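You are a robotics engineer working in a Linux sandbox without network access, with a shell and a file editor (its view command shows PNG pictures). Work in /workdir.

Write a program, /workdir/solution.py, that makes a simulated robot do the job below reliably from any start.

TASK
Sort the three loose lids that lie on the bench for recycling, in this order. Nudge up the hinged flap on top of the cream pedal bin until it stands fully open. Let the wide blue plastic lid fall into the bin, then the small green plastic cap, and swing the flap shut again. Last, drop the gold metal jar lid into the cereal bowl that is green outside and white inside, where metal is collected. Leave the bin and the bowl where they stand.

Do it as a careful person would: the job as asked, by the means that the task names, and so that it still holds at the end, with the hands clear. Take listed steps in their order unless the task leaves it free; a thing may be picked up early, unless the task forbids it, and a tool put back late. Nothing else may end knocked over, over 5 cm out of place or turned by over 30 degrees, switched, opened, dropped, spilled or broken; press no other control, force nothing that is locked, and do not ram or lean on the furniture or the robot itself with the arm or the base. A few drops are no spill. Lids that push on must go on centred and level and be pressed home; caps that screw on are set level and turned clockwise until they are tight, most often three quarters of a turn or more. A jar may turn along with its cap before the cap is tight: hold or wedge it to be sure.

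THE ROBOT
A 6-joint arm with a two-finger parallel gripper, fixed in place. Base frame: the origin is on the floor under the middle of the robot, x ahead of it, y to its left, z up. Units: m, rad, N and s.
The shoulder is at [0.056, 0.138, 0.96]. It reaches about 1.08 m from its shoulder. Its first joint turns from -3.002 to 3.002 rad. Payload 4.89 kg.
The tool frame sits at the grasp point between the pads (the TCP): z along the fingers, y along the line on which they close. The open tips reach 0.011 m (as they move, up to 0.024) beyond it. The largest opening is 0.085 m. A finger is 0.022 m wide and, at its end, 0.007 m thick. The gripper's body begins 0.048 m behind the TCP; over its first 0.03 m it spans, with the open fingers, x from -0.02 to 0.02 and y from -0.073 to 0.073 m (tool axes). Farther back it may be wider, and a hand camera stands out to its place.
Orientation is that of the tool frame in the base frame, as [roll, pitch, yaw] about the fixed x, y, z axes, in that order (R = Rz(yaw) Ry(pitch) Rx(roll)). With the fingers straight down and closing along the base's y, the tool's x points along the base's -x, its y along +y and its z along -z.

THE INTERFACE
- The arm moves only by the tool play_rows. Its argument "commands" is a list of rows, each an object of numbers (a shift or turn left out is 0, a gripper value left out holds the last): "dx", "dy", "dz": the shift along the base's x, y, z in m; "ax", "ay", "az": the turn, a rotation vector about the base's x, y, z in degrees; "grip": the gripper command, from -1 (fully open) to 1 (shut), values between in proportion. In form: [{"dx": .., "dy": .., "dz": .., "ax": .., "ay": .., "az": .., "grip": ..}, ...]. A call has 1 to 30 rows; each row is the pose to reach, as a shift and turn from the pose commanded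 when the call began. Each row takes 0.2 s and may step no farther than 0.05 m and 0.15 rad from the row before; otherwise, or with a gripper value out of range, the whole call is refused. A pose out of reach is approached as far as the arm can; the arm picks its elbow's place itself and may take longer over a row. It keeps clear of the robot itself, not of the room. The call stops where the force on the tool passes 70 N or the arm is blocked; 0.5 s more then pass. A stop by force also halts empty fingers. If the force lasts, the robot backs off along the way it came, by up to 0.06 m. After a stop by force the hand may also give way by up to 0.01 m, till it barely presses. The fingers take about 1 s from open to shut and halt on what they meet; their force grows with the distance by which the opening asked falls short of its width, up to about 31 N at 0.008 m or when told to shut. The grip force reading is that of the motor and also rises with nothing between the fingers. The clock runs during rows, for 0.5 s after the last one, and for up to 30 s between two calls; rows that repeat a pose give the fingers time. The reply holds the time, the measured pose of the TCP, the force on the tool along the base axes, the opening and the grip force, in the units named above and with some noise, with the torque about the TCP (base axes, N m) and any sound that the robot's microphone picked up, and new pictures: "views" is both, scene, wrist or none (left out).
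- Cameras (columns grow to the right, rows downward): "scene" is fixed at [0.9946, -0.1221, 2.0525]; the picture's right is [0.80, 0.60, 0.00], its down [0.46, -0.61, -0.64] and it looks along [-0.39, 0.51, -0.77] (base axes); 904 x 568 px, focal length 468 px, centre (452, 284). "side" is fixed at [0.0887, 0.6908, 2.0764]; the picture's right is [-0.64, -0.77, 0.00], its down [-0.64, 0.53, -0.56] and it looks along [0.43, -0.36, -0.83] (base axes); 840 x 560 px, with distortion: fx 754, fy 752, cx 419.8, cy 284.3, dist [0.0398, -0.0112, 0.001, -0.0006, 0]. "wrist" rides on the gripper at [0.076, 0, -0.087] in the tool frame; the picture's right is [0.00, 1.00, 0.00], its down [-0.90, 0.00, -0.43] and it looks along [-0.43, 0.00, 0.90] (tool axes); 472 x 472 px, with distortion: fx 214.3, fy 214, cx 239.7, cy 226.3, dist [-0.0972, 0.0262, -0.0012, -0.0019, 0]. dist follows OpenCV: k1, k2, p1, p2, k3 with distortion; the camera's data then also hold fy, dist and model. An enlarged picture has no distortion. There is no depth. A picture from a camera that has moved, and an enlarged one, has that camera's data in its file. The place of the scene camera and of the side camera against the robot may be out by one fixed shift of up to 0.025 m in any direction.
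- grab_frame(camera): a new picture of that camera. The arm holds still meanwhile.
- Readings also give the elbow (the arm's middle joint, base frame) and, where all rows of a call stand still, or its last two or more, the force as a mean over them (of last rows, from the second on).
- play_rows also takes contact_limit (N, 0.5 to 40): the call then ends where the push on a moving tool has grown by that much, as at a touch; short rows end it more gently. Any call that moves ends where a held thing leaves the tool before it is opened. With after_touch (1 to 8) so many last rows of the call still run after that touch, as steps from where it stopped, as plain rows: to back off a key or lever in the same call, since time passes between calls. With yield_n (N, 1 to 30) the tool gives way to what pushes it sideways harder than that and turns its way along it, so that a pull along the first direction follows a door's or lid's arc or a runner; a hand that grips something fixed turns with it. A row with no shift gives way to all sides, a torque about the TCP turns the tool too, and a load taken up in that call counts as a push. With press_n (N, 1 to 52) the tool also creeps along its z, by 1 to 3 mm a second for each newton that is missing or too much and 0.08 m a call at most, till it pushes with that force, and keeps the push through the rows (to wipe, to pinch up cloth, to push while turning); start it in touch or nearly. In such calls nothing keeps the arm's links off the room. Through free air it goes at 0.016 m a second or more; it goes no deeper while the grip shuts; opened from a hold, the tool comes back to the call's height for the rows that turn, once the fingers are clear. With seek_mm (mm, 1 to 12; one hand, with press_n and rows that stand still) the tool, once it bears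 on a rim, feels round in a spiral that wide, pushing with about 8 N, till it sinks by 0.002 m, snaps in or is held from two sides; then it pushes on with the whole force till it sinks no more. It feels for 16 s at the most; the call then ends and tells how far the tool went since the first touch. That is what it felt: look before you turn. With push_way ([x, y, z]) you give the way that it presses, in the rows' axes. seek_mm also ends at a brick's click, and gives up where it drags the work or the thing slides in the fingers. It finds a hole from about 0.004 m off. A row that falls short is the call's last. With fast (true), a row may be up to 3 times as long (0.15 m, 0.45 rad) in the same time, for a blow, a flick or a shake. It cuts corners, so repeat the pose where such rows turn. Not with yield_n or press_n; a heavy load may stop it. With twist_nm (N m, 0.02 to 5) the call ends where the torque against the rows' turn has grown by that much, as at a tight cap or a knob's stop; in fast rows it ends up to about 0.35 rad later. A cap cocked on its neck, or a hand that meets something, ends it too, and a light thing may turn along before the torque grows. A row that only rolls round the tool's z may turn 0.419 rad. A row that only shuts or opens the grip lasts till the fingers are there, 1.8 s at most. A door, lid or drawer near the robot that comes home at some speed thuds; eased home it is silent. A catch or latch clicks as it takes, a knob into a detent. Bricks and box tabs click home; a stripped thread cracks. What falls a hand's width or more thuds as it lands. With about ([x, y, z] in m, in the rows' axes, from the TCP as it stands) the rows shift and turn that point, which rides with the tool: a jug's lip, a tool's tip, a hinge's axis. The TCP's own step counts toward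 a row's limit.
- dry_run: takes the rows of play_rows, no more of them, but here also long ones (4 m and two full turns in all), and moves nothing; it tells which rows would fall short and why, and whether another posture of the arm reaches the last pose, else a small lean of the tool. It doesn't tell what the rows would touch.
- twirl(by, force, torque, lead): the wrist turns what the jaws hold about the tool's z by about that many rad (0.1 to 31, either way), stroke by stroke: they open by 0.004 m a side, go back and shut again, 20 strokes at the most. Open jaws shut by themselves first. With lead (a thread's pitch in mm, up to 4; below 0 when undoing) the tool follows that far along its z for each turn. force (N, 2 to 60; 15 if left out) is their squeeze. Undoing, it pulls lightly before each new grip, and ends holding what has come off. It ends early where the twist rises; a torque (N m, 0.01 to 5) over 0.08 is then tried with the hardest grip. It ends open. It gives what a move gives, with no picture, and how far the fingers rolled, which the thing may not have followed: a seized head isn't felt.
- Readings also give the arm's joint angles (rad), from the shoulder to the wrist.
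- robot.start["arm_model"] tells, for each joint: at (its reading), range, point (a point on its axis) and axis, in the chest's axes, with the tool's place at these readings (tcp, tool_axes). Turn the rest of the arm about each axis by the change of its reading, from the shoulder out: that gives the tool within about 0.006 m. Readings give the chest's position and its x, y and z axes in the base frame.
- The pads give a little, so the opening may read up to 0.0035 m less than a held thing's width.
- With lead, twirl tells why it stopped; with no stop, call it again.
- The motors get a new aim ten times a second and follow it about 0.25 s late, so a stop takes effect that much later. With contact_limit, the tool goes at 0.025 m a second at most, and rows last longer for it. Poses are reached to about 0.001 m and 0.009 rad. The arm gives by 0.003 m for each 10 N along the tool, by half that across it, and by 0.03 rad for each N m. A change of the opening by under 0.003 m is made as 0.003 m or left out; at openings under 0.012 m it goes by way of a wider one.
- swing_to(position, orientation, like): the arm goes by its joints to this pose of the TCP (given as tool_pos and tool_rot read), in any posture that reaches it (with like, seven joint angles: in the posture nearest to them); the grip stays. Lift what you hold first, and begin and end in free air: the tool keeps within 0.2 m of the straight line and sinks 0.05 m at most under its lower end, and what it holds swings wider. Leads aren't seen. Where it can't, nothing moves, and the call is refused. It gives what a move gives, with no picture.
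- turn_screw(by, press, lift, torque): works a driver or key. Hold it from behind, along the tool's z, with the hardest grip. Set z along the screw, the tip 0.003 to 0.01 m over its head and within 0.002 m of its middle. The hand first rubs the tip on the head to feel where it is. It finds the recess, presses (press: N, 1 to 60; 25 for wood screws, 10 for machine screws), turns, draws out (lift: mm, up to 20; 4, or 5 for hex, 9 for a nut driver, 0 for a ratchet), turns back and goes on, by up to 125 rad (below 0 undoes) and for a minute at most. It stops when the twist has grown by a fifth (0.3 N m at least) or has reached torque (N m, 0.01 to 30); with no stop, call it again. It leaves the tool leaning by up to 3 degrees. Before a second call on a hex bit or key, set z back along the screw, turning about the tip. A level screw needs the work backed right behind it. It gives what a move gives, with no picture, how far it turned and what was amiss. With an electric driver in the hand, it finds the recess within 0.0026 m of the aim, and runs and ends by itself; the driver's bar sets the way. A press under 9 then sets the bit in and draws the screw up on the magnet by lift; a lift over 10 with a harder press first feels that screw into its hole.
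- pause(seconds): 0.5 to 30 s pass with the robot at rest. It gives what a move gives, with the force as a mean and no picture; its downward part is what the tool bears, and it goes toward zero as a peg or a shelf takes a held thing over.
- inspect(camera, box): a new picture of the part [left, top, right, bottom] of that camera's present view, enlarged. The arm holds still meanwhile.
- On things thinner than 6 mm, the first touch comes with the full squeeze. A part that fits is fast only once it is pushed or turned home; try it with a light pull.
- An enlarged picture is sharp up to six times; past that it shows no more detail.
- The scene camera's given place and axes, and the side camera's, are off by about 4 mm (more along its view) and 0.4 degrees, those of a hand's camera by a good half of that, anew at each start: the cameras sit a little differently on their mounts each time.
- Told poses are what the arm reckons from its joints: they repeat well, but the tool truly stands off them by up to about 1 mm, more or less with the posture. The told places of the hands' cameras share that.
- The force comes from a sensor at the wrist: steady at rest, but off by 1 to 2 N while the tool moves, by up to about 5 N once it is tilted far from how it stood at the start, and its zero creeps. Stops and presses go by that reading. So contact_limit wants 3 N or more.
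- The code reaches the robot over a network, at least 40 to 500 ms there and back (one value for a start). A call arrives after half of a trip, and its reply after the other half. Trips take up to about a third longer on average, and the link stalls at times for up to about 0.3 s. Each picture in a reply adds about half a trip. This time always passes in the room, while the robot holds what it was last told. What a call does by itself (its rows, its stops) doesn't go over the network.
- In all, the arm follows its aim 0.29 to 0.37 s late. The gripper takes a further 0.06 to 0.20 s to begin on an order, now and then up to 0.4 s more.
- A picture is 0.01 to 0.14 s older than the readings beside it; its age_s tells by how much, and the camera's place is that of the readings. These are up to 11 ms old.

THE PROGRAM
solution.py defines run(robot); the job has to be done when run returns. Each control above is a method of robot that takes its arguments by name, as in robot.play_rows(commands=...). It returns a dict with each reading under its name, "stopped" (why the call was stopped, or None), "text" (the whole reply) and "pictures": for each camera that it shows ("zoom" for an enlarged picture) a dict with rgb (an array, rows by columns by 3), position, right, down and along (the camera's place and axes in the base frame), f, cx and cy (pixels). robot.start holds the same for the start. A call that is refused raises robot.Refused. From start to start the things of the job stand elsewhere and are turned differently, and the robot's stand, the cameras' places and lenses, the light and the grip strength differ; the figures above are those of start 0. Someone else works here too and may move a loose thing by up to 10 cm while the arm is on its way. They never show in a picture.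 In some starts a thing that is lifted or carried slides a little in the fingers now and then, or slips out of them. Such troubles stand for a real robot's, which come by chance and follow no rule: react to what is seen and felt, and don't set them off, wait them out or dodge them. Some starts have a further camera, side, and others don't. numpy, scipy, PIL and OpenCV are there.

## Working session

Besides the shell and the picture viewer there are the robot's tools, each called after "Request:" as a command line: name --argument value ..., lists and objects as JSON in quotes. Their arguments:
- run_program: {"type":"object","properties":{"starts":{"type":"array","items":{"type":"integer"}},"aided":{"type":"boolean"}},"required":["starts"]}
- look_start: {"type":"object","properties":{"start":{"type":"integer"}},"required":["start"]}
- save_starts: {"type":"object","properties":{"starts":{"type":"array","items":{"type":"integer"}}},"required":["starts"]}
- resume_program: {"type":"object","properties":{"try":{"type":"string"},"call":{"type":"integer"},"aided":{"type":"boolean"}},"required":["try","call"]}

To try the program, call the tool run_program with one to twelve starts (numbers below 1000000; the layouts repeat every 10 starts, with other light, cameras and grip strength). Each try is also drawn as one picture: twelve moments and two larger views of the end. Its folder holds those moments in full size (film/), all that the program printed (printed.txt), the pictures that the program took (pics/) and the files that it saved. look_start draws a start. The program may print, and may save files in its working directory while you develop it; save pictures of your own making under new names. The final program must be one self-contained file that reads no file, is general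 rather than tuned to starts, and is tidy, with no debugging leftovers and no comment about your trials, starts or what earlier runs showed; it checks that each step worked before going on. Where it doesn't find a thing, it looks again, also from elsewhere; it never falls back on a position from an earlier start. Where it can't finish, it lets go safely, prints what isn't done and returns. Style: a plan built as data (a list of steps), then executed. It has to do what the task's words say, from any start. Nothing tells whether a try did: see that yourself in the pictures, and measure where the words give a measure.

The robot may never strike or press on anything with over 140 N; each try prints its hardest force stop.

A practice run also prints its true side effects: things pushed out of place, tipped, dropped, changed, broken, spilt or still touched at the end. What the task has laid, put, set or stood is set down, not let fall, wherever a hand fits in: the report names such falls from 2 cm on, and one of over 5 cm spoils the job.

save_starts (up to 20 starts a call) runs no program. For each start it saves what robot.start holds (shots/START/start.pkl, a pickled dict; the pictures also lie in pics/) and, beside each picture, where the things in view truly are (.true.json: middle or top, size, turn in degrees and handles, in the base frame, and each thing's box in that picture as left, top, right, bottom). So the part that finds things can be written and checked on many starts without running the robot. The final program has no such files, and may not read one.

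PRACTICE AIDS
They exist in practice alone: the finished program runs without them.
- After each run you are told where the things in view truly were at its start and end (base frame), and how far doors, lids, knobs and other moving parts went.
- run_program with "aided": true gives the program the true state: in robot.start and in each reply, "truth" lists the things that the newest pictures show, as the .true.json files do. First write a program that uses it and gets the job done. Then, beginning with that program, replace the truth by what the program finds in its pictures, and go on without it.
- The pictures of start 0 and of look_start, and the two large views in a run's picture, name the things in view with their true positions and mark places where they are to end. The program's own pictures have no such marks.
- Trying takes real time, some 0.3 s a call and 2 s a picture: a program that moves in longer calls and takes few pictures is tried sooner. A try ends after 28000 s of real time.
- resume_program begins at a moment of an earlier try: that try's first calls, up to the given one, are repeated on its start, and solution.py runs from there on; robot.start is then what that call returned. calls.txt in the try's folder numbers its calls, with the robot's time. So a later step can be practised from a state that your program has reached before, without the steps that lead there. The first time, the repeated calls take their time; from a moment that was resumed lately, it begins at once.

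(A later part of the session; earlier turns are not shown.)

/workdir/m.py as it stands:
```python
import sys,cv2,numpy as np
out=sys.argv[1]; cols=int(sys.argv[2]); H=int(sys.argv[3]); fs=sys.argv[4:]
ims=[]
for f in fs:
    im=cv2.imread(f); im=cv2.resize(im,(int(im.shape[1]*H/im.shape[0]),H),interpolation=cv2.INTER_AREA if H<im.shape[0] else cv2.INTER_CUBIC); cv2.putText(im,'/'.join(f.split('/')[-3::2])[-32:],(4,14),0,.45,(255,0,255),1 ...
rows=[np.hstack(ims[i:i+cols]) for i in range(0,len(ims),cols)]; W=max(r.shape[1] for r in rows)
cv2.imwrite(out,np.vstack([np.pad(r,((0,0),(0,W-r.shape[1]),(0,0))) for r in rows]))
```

Request:
run_program --starts '[0]' --aided true

```text
start 0: the program ran to its end; ended at 182 s after 112 calls; force stops 0; side effects: none; picture: runs/007_start0/film.png
truly, at the start (base frame, m): pedal bin lid middle [0.48, 0.482, 1.263], turned to -0.0 degrees (shut 0.0, open 94.0); lid middle [0.834, 0.127, 0.913], turned -45.0 degrees; pedal bin middle [0.481, 0.481, 1.072], turned -135.0 degrees; lid middle [0.665, 0.24, 0.909], turned -45.0 degrees; lid middle [0.764, 0.198, 0.907], turned -45.0 degrees; cereal bowl middle [0.938, 0.351, 0.934], turned 68.0 degrees
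truly, at the end (base frame, m): pedal bin lid middle [0.48, 0.482, 1.263], turned to -0.0 degrees (shut 0.0, open 94.0); lid middle [0.413, 0.453, 0.937], turned -92.0 degrees; pedal bin middle [0.481, 0.481, 1.072], turned -135.0 degrees; lid middle [0.94, 0.351, 0.915], turned -34.0 degrees; cereal bowl middle [0.938, 0.351, 0.934], turned 68.0 degrees; kitchen scale tare button middle [1.032, 0.473, 0.919], slid to -0.0 (shut 0.0, open 0.002); mug middle [1.054, 0.163, 0.947], turned 155.0 degrees; sink stopper middle [1.124, 0.304, 0.917], turned -45.0 degrees; kitchen scale middle [1.054, 0.573, 0.909], turned -45.0 degrees; kettle lid middle [0.823, 0.704, 1.115], turned to -0.0 degrees (shut 0.0, open 82.0); measuring jug middle [1.209, 0.46, 0.972], turned -45.0 degrees; kettle middle [0.804, 0.724, 1.014], turned 135.0 degrees; mug middle [0.622, 0.58, 0.947], turned -75.0 degrees; kettle base middle [0.826, 0.701, 0.911], turned 135.0 degrees
truly, parts that move: pedal bin lid turns from 0 (shut) to 94 (open) degrees: -0 at the start, -0 to 94 on the way, -0 at the end; pedal turns from 0 (shut) to 6 (open) degrees: -0 at the start, -0 to -0 on the way, -0 at the end; toaster browning dial turns from 0 (shut) to 250 (open) degrees: 100 at the start, 100 to 100 on the way, 100 at the end; toaster cancel button slides from 0 (shut) to 2 (open) mm: -0 at the start, -0 to -0 on the way, -0 at the end; toaster lever slides from 0 (shut) to 76 (open) mm: -0 at the start, -0 to -0 on the way, -0 at the end; cutlery drawer slides from 0 (shut) to 380 (open) mm: 0.1 at the start, 0.1 to 0.1 on the way, 0.1 at the end; kitchen scale tare button slides from 0 (shut) to 2 (open) mm: -0 at the start, -0 to -0 on the way, -0 at the end; kettle lid turns from 0 (shut) to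 82 (open) degrees: -0 at the start, -0 to -0 on the way, -0 at the end
402, 1.05] F [0.0, 0.2, -0.2] w 0.0365 30.7  
  t 111.1 [0.6323, 0.2805, 1.5404] F [-1.5, 1.0, -0.9] w 0.0365 30.8  
  t 115.1 [0.4656, 0.4949, 1.3246] F [-1.6, 0.1, -0.3] w 0.0365 31.0  
   flap 94.0
   MOVED green cap [0.665 0.24  0.909] [0.474, 0.502, 1.312] 40
  t 116.9 [0.4657, 0.4948, 1.3247] F [-1.3, 0.5, -0.1] w 0.0851 0.2  ['heard: thud']
  t 118.1 [0.4657, 0.4948, 1.3247] F [-0.7, 0.4, -0.1] w 0.0851 0.0  
   flap 94.0
   MOVED green cap [0.474 0.502 1.312] [0.511, 0.551, 0.933] 0
  t 120.2 [0.4918, 0.5163, 1.352] F [0.1, 0.4, -0.2] w 0.0851 0.0  
   flap 94.0
  t 122.1 [0.4916, 0.5163, 1.3522] F [-0.2, 0.3, 0.2] w 0.0346 0.1  
  t 125.7 [0.525, 0.436, 1.5278] F [-1.6, 0.4, -0.7] w 0.0346 0.1  
  t 128.8 [0.5274, 0.3106, 1.5552] F [-1.8, 0.5, -0.9] w 0.0346 0.1  
  t 132.2 [0.5656, 0.3526, 1.5229] F [-2.0, 0.1, -0.7] w 0.0346 0.1  
  t 136.8 [0.4646, 0.449, 1.4977] F [-2.5, 0.7, -1.5] w 0.0346 0.5  
  t 140.9 [0.3566, 0.5543, 1.2929] F [-2.9, 0.3, -2.2] w 0.0346 0.0  
  t 144.7 [0.3539, 0.5564, 1.2516] F [-2.6, 0.9, -1.4] w 0.0346 0.0  
  t 146.6 [0.3084, 0.5103, 1.2511] F [-2.1, 1.0, -1.4] w 0.0346 0.1  
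   flap -0.0
  t 151.1 [0.3597, 0.3606, 1.4293] F [-0.4, 0.4, -0.5] w 0.0346 0.1  
   flap -0.0
  t 155.8 [0.8971, 0.3409, 1.1436] F [-0.6, 0.7, -0.2] w 0.0346 0.0  
   flap -0.0
  t 157.7 [0.897, 0.341, 1.1437] F [-0.6, 0.6, 0.2] w 0.0851 0.0  
  t 159.8 [0.7637, 0.1984, 1.0505] F [0.2, 0.2, -0.1] w 0.0851 0.0  
   flap -0.0
  t 161.4 [0.7644, 0.1978, 0.9696] F [-0.2, 0.0, -0.4] w 0.0851 0.0  
   flap -0.0
  t 162.7 [0.7642, 0.1983, 0.9473] F [-0.1, 0.1, -0.2] w 0.0851 0.0  
  t 164.7 [0.7638, 0.1977, 0.9214] F [-0.1, 0.1, -0.1] w 0.0851 0.0  
  t 166.2 [0.764, 0.1977, 0.9216] F [0.0, -0.6, 0.0] w 0.0605 30.5  
   flap -0.0
  t 168.4 [0.7633, 0.1977, 1.0497] F [-0.1, 0.1, -0.6] w 0.0605 30.9  
  t 171.1 [0.8971, 0.3416, 1.1436] F [-0.7, -0.1, 0.1] w 0.0605 30.2  
   flap -0.0
   MOVED gold lid [0.764 0.198 0.907] [0.905, 0.344, 1.132] 35
bowl 30 0.06
  t 173.1 [0.9377, 0.3503, 1.0799] F [-1.1, 0.6, -0.4] w 0.0605 30.6  
  t 174.8 [0.9379, 0.3513, 0.9908] F [-0.2, 0.1, -0.2] w 0.0605 30.7  
  t 176.9 [0.9379, 0.3511, 0.9598] F [0.0, 0.5, 0.2] w 0.0605 30.9  
  t 178.3 [0.9378, 0.351, 0.9597] F [-0.1, 0.4, -0.2] w 0.0723 0.0  
   flap -0.0
   MOVED gold lid [0.905 0.344 1.132] [0.94, 0.351, 0.915] 0
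  t 180.6 [0.938, 0.351, 1.0796] F [-0.6, 0.1, -0.2] w 0.0723 0.1  
  t 181.9 [0.8969, 0.3404, 1.143] F [-0.3, 0.4, 0.0] w 0.0723 0.0  
   flap -0.0
```

```bash
cd /workdir; d=$(ls -d runs/* | tail -1); cat $d/printed.txt | grep -v "^   flap" | cut -c1-220; python3 m.py v/a.png 6 330 $(ls $d/pics/*wrist.png | tail -n +2)
```

```text
  t 2.8 [0.3594, 0.3609, 1.4307] F [-0.4, -0.1, 0.4] w 0.0851 0.1  
  t 4.8 [0.3737, 0.543, 1.4278] F [-0.3, 0.4, -1.4] w 0.0851 0.0  
Fork(bin=Bin(x=np.float64(0.47990454557049494), y=np.float64(0.481095454429505), z=0.9, yaw=2.356194490192345), side=np.float64(1.0), slant_shut=np.float64(0.0), slant_open=np.float64(30.0), dip_shut=np.float64(0.0), dip
  t 6.7 [0.3738, 0.5425, 1.4277] F [-0.9, -0.3, -0.5] w 0.0339 0.0  
  t 11.0 [0.3087, 0.5104, 1.2514] F [-2.8, 1.1, -1.3] w 0.0339 0.0  
  t 14.5 [0.3545, 0.5562, 1.2507] F [-2.7, 0.6, -1.1] w 0.0339 0.0  
  t 17.8 [0.3571, 0.5545, 1.2978] F [-2.0, 0.3, -2.5] w 0.0339 0.3  
lift force [ 0.27  0.02 -1.31]
  t 24.3 [0.5313, 0.3849, 1.523] F [-1.7, 0.1, -0.8] w 0.0339 0.2  
  t 26.2 [0.5583, 0.3585, 1.5239] F [-1.5, 0.6, -1.1] w 0.0339 0.2  
  t 28.4 [0.561, 0.3566, 1.5229] F [-2.2, 0.7, -0.9] w 0.0339 0.1  
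   push 93.5 0.2 [90.0]
  t 30.5 [0.5623, 0.3551, 1.5237] F [-2.0, 0.2, -1.3] w 0.0339 0.1  
   push 94.0 -0.22 [90.3]
  t 32.6 [0.5639, 0.3544, 1.5225] F [-1.6, 0.3, -0.7] w 0.0339 0.1  
   push 94.5 -0.11 [90.8]
  t 34.7 [0.5656, 0.3519, 1.5238] F [-1.9, 0.2, -1.0] w 0.0339 0.2  
   push 95.0 -0.13 [91.4]
  t 36.8 [0.5672, 0.3498, 1.5226] F [-2.0, 0.3, -0.9] w 0.0339 0.1  
   push 95.5 0.01 [94.0]
  t 38.9 [0.5691, 0.3492, 1.5227] F [-1.7, 0.2, -1.0] w 0.0339 0.0  
   push 96.0 -0.06 [94.0]
  t 41.0 [0.5712, 0.3466, 1.5225] F [-1.9, -0.3, -1.4] w 0.0339 0.0  
   push 96.5 -0.1 [94.0]
  t 43.1 [0.5725, 0.3449, 1.5215] F [-1.8, 0.5, -0.8] w 0.0339 0.1  
   push 97.0 0.04 [94.0]
  t 45.2 [0.5736, 0.3431, 1.5217] F [-1.7, 0.3, -1.2] w 0.0339 0.1  
   push 97.5 -0.07 [94.0]
  t 47.3 [0.5751, 0.343, 1.5212] F [-3.7, 1.8, -1.7] w 0.0346 0.6  
   push 98.0 2.38 [94.0]
  t 49.6 [0.5662, 0.3511, 1.5232] F [-1.9, 0.4, -0.8] w 0.0339 0.0  
  t 51.6 [0.5267, 0.3108, 1.5547] F [-1.9, 0.2, -1.1] w 0.0339 0.0  
  t 55.5 [0.4318, 0.3684, 1.497] F [-1.1, 0.0, -0.5] w 0.0339 0.0  
  t 58.6 [0.3603, 0.3611, 1.4296] F [-0.5, 0.2, -0.6] w 0.0339 0.2  
  t 60.4 [0.3601, 0.3611, 1.4299] F [-0.3, 0.1, -0.2] w 0.0851 0.0  
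  t 64.1 [0.6861, 0.1991, 1.4204] F [-0.4, 0.6, 0.1] w 0.0851 0.2  
  t 67.2 [0.8335, 0.1272, 1.0503] F [0.2, 0.4, 0.3] w 0.0851 0.1  
  t 68.9 [0.8338, 0.127, 0.9705] F [0.1, 0.4, 0.3] w 0.0851 0.1  
  t 70.1 [0.8341, 0.127, 0.945] F [0.2, -0.3, 0.3] w 0.0851 0.0  
  t 71.9 [0.8342, 0.1268, 0.9205] F [0.2, 0.2, 0.4] w 0.0851 0.0  
  t 73.4 [0.8342, 0.1268, 0.9206] F [0.1, -0.4, 0.7] w 0.0653 31.0  
  t 75.7 [0.8341, 0.1269, 1.0494] F [0.2, 0.2, -0.4] w 0.0653 30.8  
  t 80.6 [0.6973, 0.2674, 1.5428] F [-0.6, 1.0, -0.7] w 0.0653 30.3  
  t 84.9 [0.4653, 0.4948, 1.3253] F [-0.8, 0.0, -0.5] w 0.0653 31.1  
   MOVED blue lid [0.834 0.127 0.913] [0.469, 0.498, 1.32] 40
  t 86.4 [0.4652, 0.4948, 1.3253] F [-0.6, 0.0, -0.3] w 0.0851 0.0  ['heard: thud']
  t 87.5 [0.4652, 0.4948, 1.3253] F [-0.9, 0.1, -0.7] w 0.0851 0.1  
   MOVED blue lid [0.469 0.498 1.32 ] [0.413, 0.453, 0.937] 180
  t 89.4 [0.4919, 0.5162, 1.3524] F [0.0, 0.4, 0.4] w 0.0851 0.0  
  t 90.4 [0.4911, 0.5156, 1.3518] F [0.4, 0.6, -0.2] w 0.0851 0.0  
  t 94.3 [0.6179, 0.2176, 1.4862] F [-0.3, 1.1, 0.2] w 0.0851 0.1  
  t 97.8 [0.6652, 0.2406, 1.05] F [0.4, 0.0, -0.2] w 0.0851 0.0  
  t 99.5 [0.6648, 0.2403, 0.9701] F [0.5, 0.0, 0.0] w 0.0851 0.1  
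  t 100.5 [0.6653, 0.2395, 0.9514] F [0.1, 0.3, 0.3] w 0.0851 0.0  
  t 102.5 [0.6647, 0.2397, 0.9261] F [0.1, -0.2, 0.3] w 0.0851 0.1  
  t 104.4 [0.6647, 0.2398, 0.926] F [0.2, 0.1, 0.3] w 0.0365 30.3  
  t 106.7 [0.6649, 0.2402, 1.05] F [0.0, 0.2, -0.2] w 0.0365 30.7  
  t 111.1 [0.6323, 0.2805, 1.5404] F [-1.5, 1.0, -0.9] w 0.0365 30.8  
  t 115.1 [0.4656, 0.4949, 1.3246] F [-1.6, 0.1, -0.3] w 0.0365 31.0  
   MOVED green cap [0.665 0.24  0.909] [0.474, 0.502, 1.312] 40
  t 116.9 [0.4657, 0.4948, 1.3247] F [-1.3, 0.5, -0.1] w 0.0851 0.2  ['heard: thud']
  t 118.1 [0.4657, 0.4948, 1.3247] F [-0.7, 0.4, -0.1] w 0.0851 0.0  
   MOVED green cap [0.474 0.502 1.312] [0.511, 0.551, 0.933] 0
  t 120.2 [0.4918, 0.5163, 1.352] F [0.1, 0.4, -0.2] w 0.0851 0.0  
  t 122.1 [0.4916, 0.5163, 1.3522] F [-0.2, 0.3, 0.2] w 0.0346 0.1  
  t 125.7 [0.525, 0.436, 1.5278] F [-1.6, 0.4, -0.7] w 0.0346 0.1  
  t 128.8 [0.5274, 0.3106, 1.5552] F [-1.8, 0.5, -0.9] w 0.0346 0.1  
  t 132.2 [0.5656, 0.3526, 1.5229] F [-2.0, 0.1, -0.7] w 0.0346 0.1  
  t 136.8 [0.4646, 0.449, 1.4977] F [-2.5, 0.7, -1.5] w 0.0346 0.5  
  t 140.9 [0.3566, 0.5543, 1.2929] F [-2.9, 0.3, -2.2] w 0.0346 0.0  
  t 144.7 [0.3539, 0.5564, 1.2516] F [-2.6, 0.9, -1.4] w 0.0346 0.0  
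  t 146.6 [0.3084, 0.5103, 1.2511] F [-2.1, 1.0, -1.4] w 0.0346 0.1  
  t 151.1 [0.3597, 0.3606, 1.4293] F [-0.4, 0.4, -0.5] w 0.0346 0.1  
  t 155.8 [0.8971, 0.3409, 1.1436] F [-0.6, 0.7, -0.2] w 0.0346 0.0  
  t 157.7 [0.897, 0.341, 1.1437] F [-0.6, 0.6, 0.2] w 0.0851 0.0  
  t 159.8 [0.7637, 0.1984, 1.0505] F [0.2, 0.2, -0.1] w 0.0851 0.0  
  t 161.4 [0.7644, 0.1978, 0.9696] F [-0.2, 0.0, -0.4] w 0.0851 0.0  
  t 162.7 [0.7642, 0.1983, 0.9473] F [-0.1, 0.1, -0.2] w 0.0851 0.0  
  t 164.7 [0.7638, 0.1977, 0.9214] F [-0.1, 0.1, -0.1] w 0.0851 0.0  
  t 166.2 [0.764, 0.1977, 0.9216] F [0.0, -0.6, 0.0] w 0.0605 30.5  
  t 168.4 [0.7633, 0.1977, 1.0497] F [-0.1, 0.1, -0.6] w 0.0605 30.9  
  t 171.1 [0.8971, 0.3416, 1.1436] F [-0.7, -0.1, 0.1] w 0.0605 30.2  
   MOVED gold lid [0.764 0.198 0.907] [0.905, 0.344, 1.132] 35
bowl 30 0.06
  t 173.1 [0.9377, 0.3503, 1.0799] F [-1.1, 0.6, -0.4] w 0.0605 30.6  
  t 174.8 [0.9379, 0.3513, 0.9908] F [-0.2, 0.1, -0.2] w 0.0605 30.7  
  t 176.9 [0.9379, 0.3511, 0.9598] F [0.0, 0.5, 0.2] w 0.0605 30.9  
  t 178.3 [0.9378, 0.351, 0.9597] F [-0.1, 0.4, -0.2] w 0.0723 0.0  
   MOVED gold lid [0.905 0.344 1.132] [0.94, 0.351, 0.915] 0
  t 180.6 [0.938, 0.351, 1.0796] F [-0.6, 0.1, -0.2] w 0.0723 0.1  
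  t 181.9 [0.8969, 0.3404, 1.143] F [-0.3, 0.4, 0.0] w 0.0723 0.0  
```

View /workdir/v/a.png

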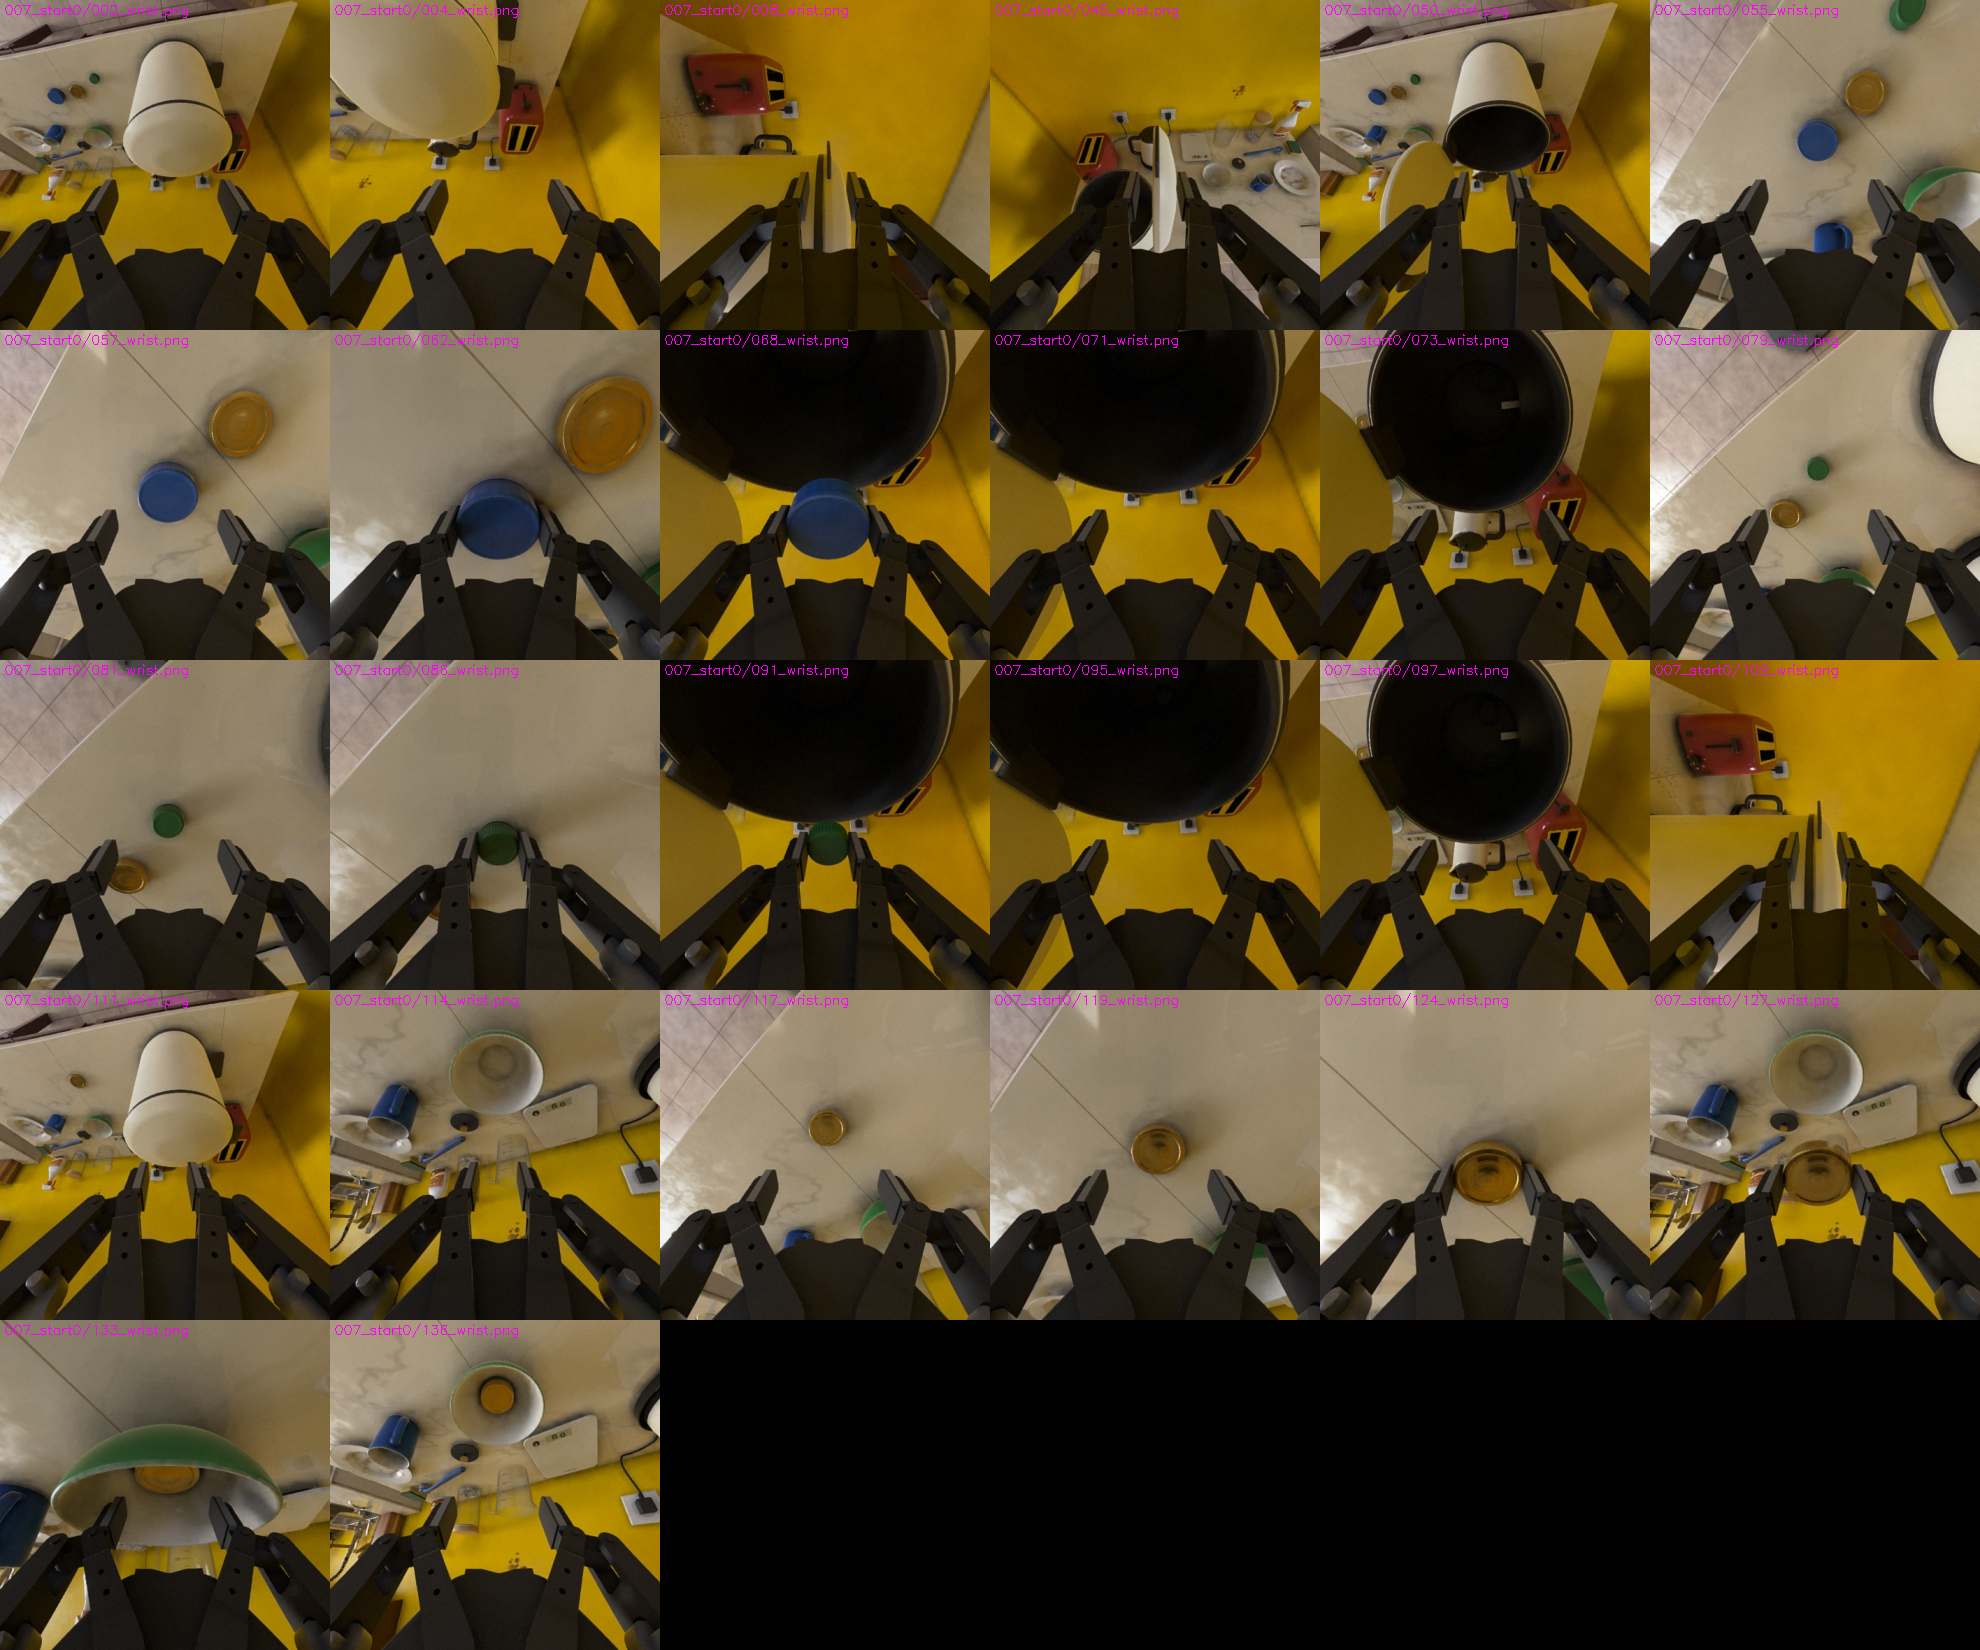

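Request:
run_program --starts '[1,2,3,4,5,6,7,8,9]' --aided true

```text
start 1: the program ran to its end; ended at 186 s after 103 calls; force stops 0; side effects: none; picture: runs/008_start1/film.png
truly, at the start (base frame, m): pedal bin lid middle [0.623, -0.268, 1.263], turned to -0.0 degrees (shut 0.0, open 94.0); lid middle [0.269, -0.622, 0.913], turned -135.0 degrees; pedal bin middle [0.622, -0.269, 1.072], turned 135.0 degrees; lid middle [0.382, -0.453, 0.909], turned -135.0 degrees; lid middle [0.339, -0.552, 0.907], turned -135.0 degrees; cereal bowl middle [0.61, -0.578, 0.934], turned 126.0 degrees; pedal middle [0.728, -0.163, 0.939], turned to -0.0 degrees (shut 0.0, open 6.0)
truly, at the end (base frame, m): pedal bin lid middle [0.623, -0.268, 1.263], turned to -0.0 degrees (shut 0.0, open 94.0); lid middle [0.659, -0.273, 0.937], turned -86.0 degrees; pedal bin middle [0.622, -0.269, 1.072], turned 135.0 degrees; lid middle [0.589, -0.226, 0.933], turned -133.0 degrees; lid middle [0.61, -0.577, 0.915], turned -115.0 degrees; cereal bowl middle [0.61, -0.578, 0.934], turned 126.0 degrees; kettle lid middle [0.845, -0.611, 1.115], turned to -0.0 degrees (shut 0.0, open 82.0); kettle middle [0.865, -0.591, 1.014], turned 45.0 degrees; mug middle [0.721, -0.41, 0.947], turned -165.0 degrees; kitchen scale tare button middle [0.614, -0.82, 0.919], slid to -0.0 (shut 0.0, open 0.002); kettle base middle [0.843, -0.614, 0.911], turned 45.0 degrees; kitchen scale middle [0.714, -0.841, 0.909], turned -135.0 degrees; kettle base plug middle [0.925, -0.826, 1.06], turned -135.0 degrees; kettle base cord middle [0.916, -0.778, 0.934]; measuring jug middle [0.601, -0.997, 0.972], turned -135.0 degrees; sink stopper middle [0.445, -0.912, 0.917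], turned -135.0 degrees
truly, parts that move: pedal bin lid turns from 0 (shut) to 94 (open) degrees: -0 at the start, -0 to 94 on the way, -0 at the end; pedal turns from 0 (shut) to 6 (open) degrees: -0 at the start, -0 to -0 on the way, -0 at the end; toaster browning dial turns from 0 (shut) to 250 (open) degrees: 100 at the start, 100 to 100 on the way, 100 at the end; toaster cancel button slides from 0 (shut) to 2 (open) mm: -0 at the start, -0 to -0 on the way, -0 at the end; toaster lever slides from 0 (shut) to 76 (open) mm: -0 at the start, -0 to -0 on the way, -0 at the end; cutlery drawer slides from 0 (shut) to 380 (open) mm: 0.1 at the start, 0.1 to 0.1 on the way, 0.1 at the end; kitchen scale tare button slides from 0 (shut) to 2 (open) mm: -0 at the start, -0 to -0 on the way, -0 at the end; towel drawer slides from 0 (shut) to 380 (open) mm: 0 at the start, 0 to 0 on the way, 0 at the end

  t 109.8 [0.4411, -0.4061, 1.5435] F [0.0, -1.9, -1.8] w 0.0363 40.7  
  t 113.9 [0.637, -0.2538, 1.3251] F [0.1, -1.8, -0.9] w 0.0363 41.0  
   flap 94.0
   MOVED green cap [ 0.382 -0.452  0.909] [0.645, -0.26, 1.312] 40
  t 115.8 [0.6367, -0.2536, 1.3253] F [0.1, -2.0, -0.3] w 0.0851 0.1  ['heard: thud']
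  t 117.0 [0.6367, -0.2536, 1.3253] F [0.2, -1.7, -0.7] w 0.0851 0.1  
   flap 94.0
   MOVED green cap [ 0.645 -0.26   1.312] [0.589, -0.226, 0.933] 180
  t 119.8 [0.6463, -0.2599, 1.3546] F [0.1, -0.8, -0.2] w 0.0851 0.0  
   flap 94.0
  t 121.9 [0.6463, -0.2602, 1.3545] F [0.7, -0.8, -0.3] w 0.0345 0.0  
  t 125.4 [0.5975, -0.2981, 1.5128] F [-0.2, -2.5, -1.4] w 0.0345 0.1  
  t 128.7 [0.4531, -0.2966, 1.5054] F [-0.8, -1.8, -1.4] w 0.0345 0.1  
  t 132.1 [0.4978, -0.3426, 1.5055] F [-1.0, -2.0, -1.6] w 0.0345 0.3  
  t 136.1 [0.586, -0.255, 1.4854] F [-1.1, -1.2, -1.5] w 0.0345 0.1  
  t 140.4 [0.6947, -0.146, 1.2928] F [-1.4, -2.1, -2.4] w 0.0345 0.3  
  t 144.2 [0.6984, -0.1428, 1.2511] F [-0.8, -1.8, -1.3] w 0.0345 0.0  
  t 146.2 [0.6523, -0.096, 1.2514] F [-0.6, -1.8, -1.7] w 0.0345 0.1  
   flap -0.0
  t 151.1 [0.467, -0.2007, 1.43] F [0.4, -1.5, -1.2] w 0.0345 0.0  
   flap -0.0
  t 155.6 [0.6247, -0.5996, 1.1463] F [0.2, -0.4, -0.4] w 0.0345 0.1  
   flap -0.0
  t 157.7 [0.6246, -0.5996, 1.1463] F [0.3, -0.7, -0.4] w 0.0851 0.0  
  t 160.3 [0.3384, -0.5525, 1.0497] F [0.3, -0.3, 0.3] w 0.0851 0.0  
   flap -0.0
  t 162.2 [0.339, -0.5516, 0.9699] F [0.1, -0.3, 0.5] w 0.0851 0.2  
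   flap -0.0
  t 163.7 [0.3394, -0.5521, 0.9474] F [0.1, -0.1, 0.6] w 0.0851 0.1  
  t 165.8 [0.3395, -0.5519, 0.9214] F [-0.2, 0.0, 0.4] w 0.0851 0.1  
  t 167.4 [0.3395, -0.5519, 0.9213] F [0.2, 0.1, 0.4] w 0.0607 41.2  
   flap -0.0
  t 169.9 [0.339, -0.5521, 1.0502] F [-0.4, -0.4, -0.2] w 0.0607 40.7  
  t 173.4 [0.6238, -0.5996, 1.146] F [0.1, -1.0, 0.1] w 0.0607 40.1  
   flap -0.0
   MOVED gold lid [ 0.34  -0.552  0.907] [0.626, -0.602, 1.133] 15
bowl 0 0.05
  t 175.5 [0.6102, -0.5783, 1.0804] F [0.2, -0.3, 0.0] w 0.0607 41.4  
  t 177.6 [0.6103, -0.578, 0.9802] F [-0.1, 0.2, 0.4] w 0.0607 40.5  
  t 179.8 [0.6103, -0.5778, 0.9493] F [-0.2, -0.6, 0.3] w 0.0607 40.9  
  t 181.2 [0.6103, -0.5778, 0.9493] F [-0.2, 0.1, 0.6] w 0.072 0.0  
   flap -0.0
   MOVED gold lid [ 0.626 -0.602  1.133] [0.61, -0.577, 0.915] 0
  t 183.7 [0.609, -0.5779, 1.0797] F [0.1, -0.1, 0.0] w 0.072 0.0  
  t 185.3 [0.6245, -0.5995, 1.1476] F [0.3, -0.6, -0.6] w 0.072 0.1  
   flap -0.0

start 2: the program ran to its end; ended at 196 s after 135 calls; force stops 0; side effects: none; picture: runs/008_start2/film.png
truly, at the start (base frame, m): pedal bin lid middle [0.515, 0.517, 1.263], turned to -0.0 degrees (shut 0.0, open 94.0); lid middle [0.87, 0.163, 0.913], turned -45.0 degrees; pedal bin middle [0.516, 0.516, 1.072], turned -135.0 degrees; lid middle [0.7, 0.276, 0.909], turned -45.0 degrees; lid middle [0.799, 0.233, 0.907], turned -45.0 degrees; cereal bowl middle [0.873, 0.416, 0.934], turned 59.0 degrees
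truly, at the end (base frame, m): pedal bin lid middle [0.515, 0.517, 1.263], turned to -0.0 degrees (shut 0.0, open 94.0); lid middle [0.523, 0.55, 0.937], turned -12.0 degrees; pedal bin middle [0.516, 0.516, 1.072], turned -135.0 degrees; lid middle [0.919, 0.486, 0.918], turned 133.0 degrees; lid middle [0.887, 0.422, 0.915], turned -33.0 degrees; cereal bowl middle [0.884, 0.42, 0.934], turned 60.0 degrees; kitchen scale tare button middle [1.067, 0.508, 0.919], slid to -0.0 (shut 0.0, open 0.002); kettle lid middle [0.858, 0.739, 1.115], turned to -0.0 degrees (shut 0.0, open 82.0); mug middle [0.658, 0.615, 0.947], turned -75.0 degrees; kitchen scale middle [1.089, 0.608, 0.909], turned -45.0 degrees; kettle middle [0.839, 0.759, 1.014], turned 135.0 degrees; mug middle [1.089, 0.198, 0.947], turned 155.0 degrees; sink stopper middle [1.16, 0.339, 0.917], turned -45.0 degrees; kettle base middle [0.861, 0.737, 0.911], turned 135.0 degrees; measuring jug middle [1.245, 0.495, 0.972], turned -45.0 degrees; kettle base plug middle [1.073, 0.819, 1.06], turned -45.0 degrees
truly, parts that move: pedal bin lid turns from 0 (shut) to 94 (open) degrees: -0 at the start, -0 to 94 on the way, -0 at the end; pedal turns from 0 (shut) to 6 (open) degrees: -0 at the start, -0 to -0 on the way, -0 at the end; toaster browning dial turns from 0 (shut) to 250 (open) degrees: 100 at the start, 100 to 100 on the way, 100 at the end; toaster cancel button slides from 0 (shut) to 2 (open) mm: -0 at the start, -0 to -0 on the way, -0 at the end; toaster lever slides from 0 (shut) to 76 (open) mm: -0 at the start, -0 to -0 on the way, -0 at the end; cutlery drawer slides from 0 (shut) to 380 (open) mm: 0.1 at the start, 0.1 to 0.1 on the way, 0.1 at the end; kitchen scale tare button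 slides from 0 (shut) to 2 (open) mm: -0 at the start, -0 to -0 on the way, -0 at the end; towel drawer slides from 0 (shut) to 380 (open) mm: 0 at the start, 0 to 0 on the way, 0 at the end
the force on the tool changed by as much as was asked; the commanded pose now lies on the row's line, as far along as the tool got
   flap 94.0
   MOVED green cap [0.914 0.482 0.918] [0.919, 0.486, 0.918] 89
   flap 94.0
   flap 94.0
  t 127.7 [0.9143, 0.482, 1.0495] F [0.2, 2.3, 0.5] w 0.0852 0.2  
  t 128.6 [0.9143, 0.4821, 1.0494] F [0.4, 2.2, 0.6] w 0.0852 0.1  
TROUBLE no pose
   flap 94.0
   flap 94.0
   flap 94.0
  t 131.2 [0.9146, 0.4823, 1.0505] F [0.0, 2.3, 0.2] w 0.0852 0.1  
  t 132.2 [0.9146, 0.4823, 1.0504] F [0.0, 2.3, 0.5] w 0.0852 0.0  
TROUBLE no pose
   flap 94.0
   flap 94.0
   flap 94.0
  t 135.6 [0.9146, 0.4823, 1.0505] F [0.1, 2.3, 0.5] w 0.034 0.1  
  t 139.4 [0.841, 0.3336, 1.4196] F [0.0, 3.9, 0.1] w 0.034 0.0  
  t 143.1 [0.5492, 0.3465, 1.5319] F [0.7, 5.1, 0.0] w 0.034 0.1  
  t 146.7 [0.5963, 0.3891, 1.5138] F [0.2, 4.8, 0.0] w 0.034 0.0  
  t 151.0 [0.5011, 0.4817, 1.4921] F [-0.3, 5.4, -0.1] w 0.034 0.9  
  t 155.2 [0.393, 0.5895, 1.2931] F [0.4, 5.0, -1.4] w 0.034 0.5  
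  t 158.9 [0.3909, 0.5924, 1.2511] F [0.1, 6.0, -0.1] w 0.034 0.1  
  t 160.9 [0.3439, 0.5471, 1.2507] F [0.7, 5.8, -0.1] w 0.034 0.0  
   flap -0.0
  t 165.3 [0.3961, 0.3959, 1.4294] F [0.9, 2.2, 1.0] w 0.034 0.1  
   flap -0.0
  t 169.6 [0.8761, 0.4179, 1.1486] F [-0.2, 2.1, 0.9] w 0.034 0.1  
   flap -0.0
  t 171.5 [0.8762, 0.4179, 1.1482] F [-0.5, 1.8, 0.9] w 0.0852 0.0  
  t 173.6 [0.7986, 0.2331, 1.0504] F [-0.1, 0.3, 0.4] w 0.0852 0.0  
   flap -0.0
  t 175.3 [0.7994, 0.233, 0.9702] F [-0.2, 0.6, 0.8] w 0.0852 0.1  
   flap -0.0
  t 176.6 [0.7984, 0.2324, 0.9466] F [-0.1, 0.4, 1.0] w 0.0852 0.1  
  t 178.4 [0.7992, 0.2331, 0.9213] F [-0.3, 0.6, 0.3] w 0.0852 0.2  
  t 179.9 [0.7992, 0.2331, 0.9215] F [-0.5, 0.5, 0.9] w 0.0604 41.1  
   flap -0.0
  t 182.2 [0.7994, 0.2333, 1.05] F [-0.4, 0.2, 0.1] w 0.0604 41.0  
  t 185.4 [0.8756, 0.4173, 1.1483] F [0.0, 1.3, 0.9] w 0.0604 40.7  
   flap -0.0
   MOVED gold lid [0.799 0.233 0.907] [0.881, 0.419, 1.135] 25
bowl 20 0.05
  t 187.2 [0.884, 0.4197, 1.08] F [0.5, 1.8, 0.3] w 0.0604 41.0  
  t 189.2 [0.8841, 0.42, 0.9805] F [0.0, 1.6, 0.8] w 0.0604 40.1  
  t 191.3 [0.8839, 0.4203, 0.9495] F [-0.3, 1.5, 1.1] w 0.0604 41.3  
  t 192.5 [0.884, 0.4202, 0.9495] F [0.0, 1.5, 1.0] w 0.0724 0.0  
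   flap -0.0
   MOVED gold lid [0.881 0.419 1.135] [0.887, 0.422, 0.915] 0
  t 194.8 [0.8839, 0.4202, 1.0801] F [0.1, 1.3, 0.2] w 0.0724 0.0  
  t 196.0 [0.8761, 0.4172, 1.1473] F [0.6, 1.4, 0.1] w 0.072 0.0  
   flap -0.0

start 3: the program ran to its end; ended at 169 s after 104 calls; force stops 0; side effects: none; picture: runs/008_start3/film.png
truly, at the start (base frame, m): pedal bin lid middle [0.674, 0.132, 1.263], turned to -0.0 degrees (shut 0.0, open 94.0); lid middle [0.73, -0.35, 0.913], turned -90.0 degrees; pedal bin middle [0.674, 0.131, 1.072], turned 176.0 degrees; lid middle [0.69, -0.15, 0.909], turned -90.0 degrees; lid middle [0.73, -0.25, 0.907], turned -90.0 degrees; cereal bowl middle [0.927, -0.249, 0.934], turned 66.0 degrees; pedal middle [0.684, 0.281, 0.939], turned to -0.0 degrees (shut 0.0, open 6.0)
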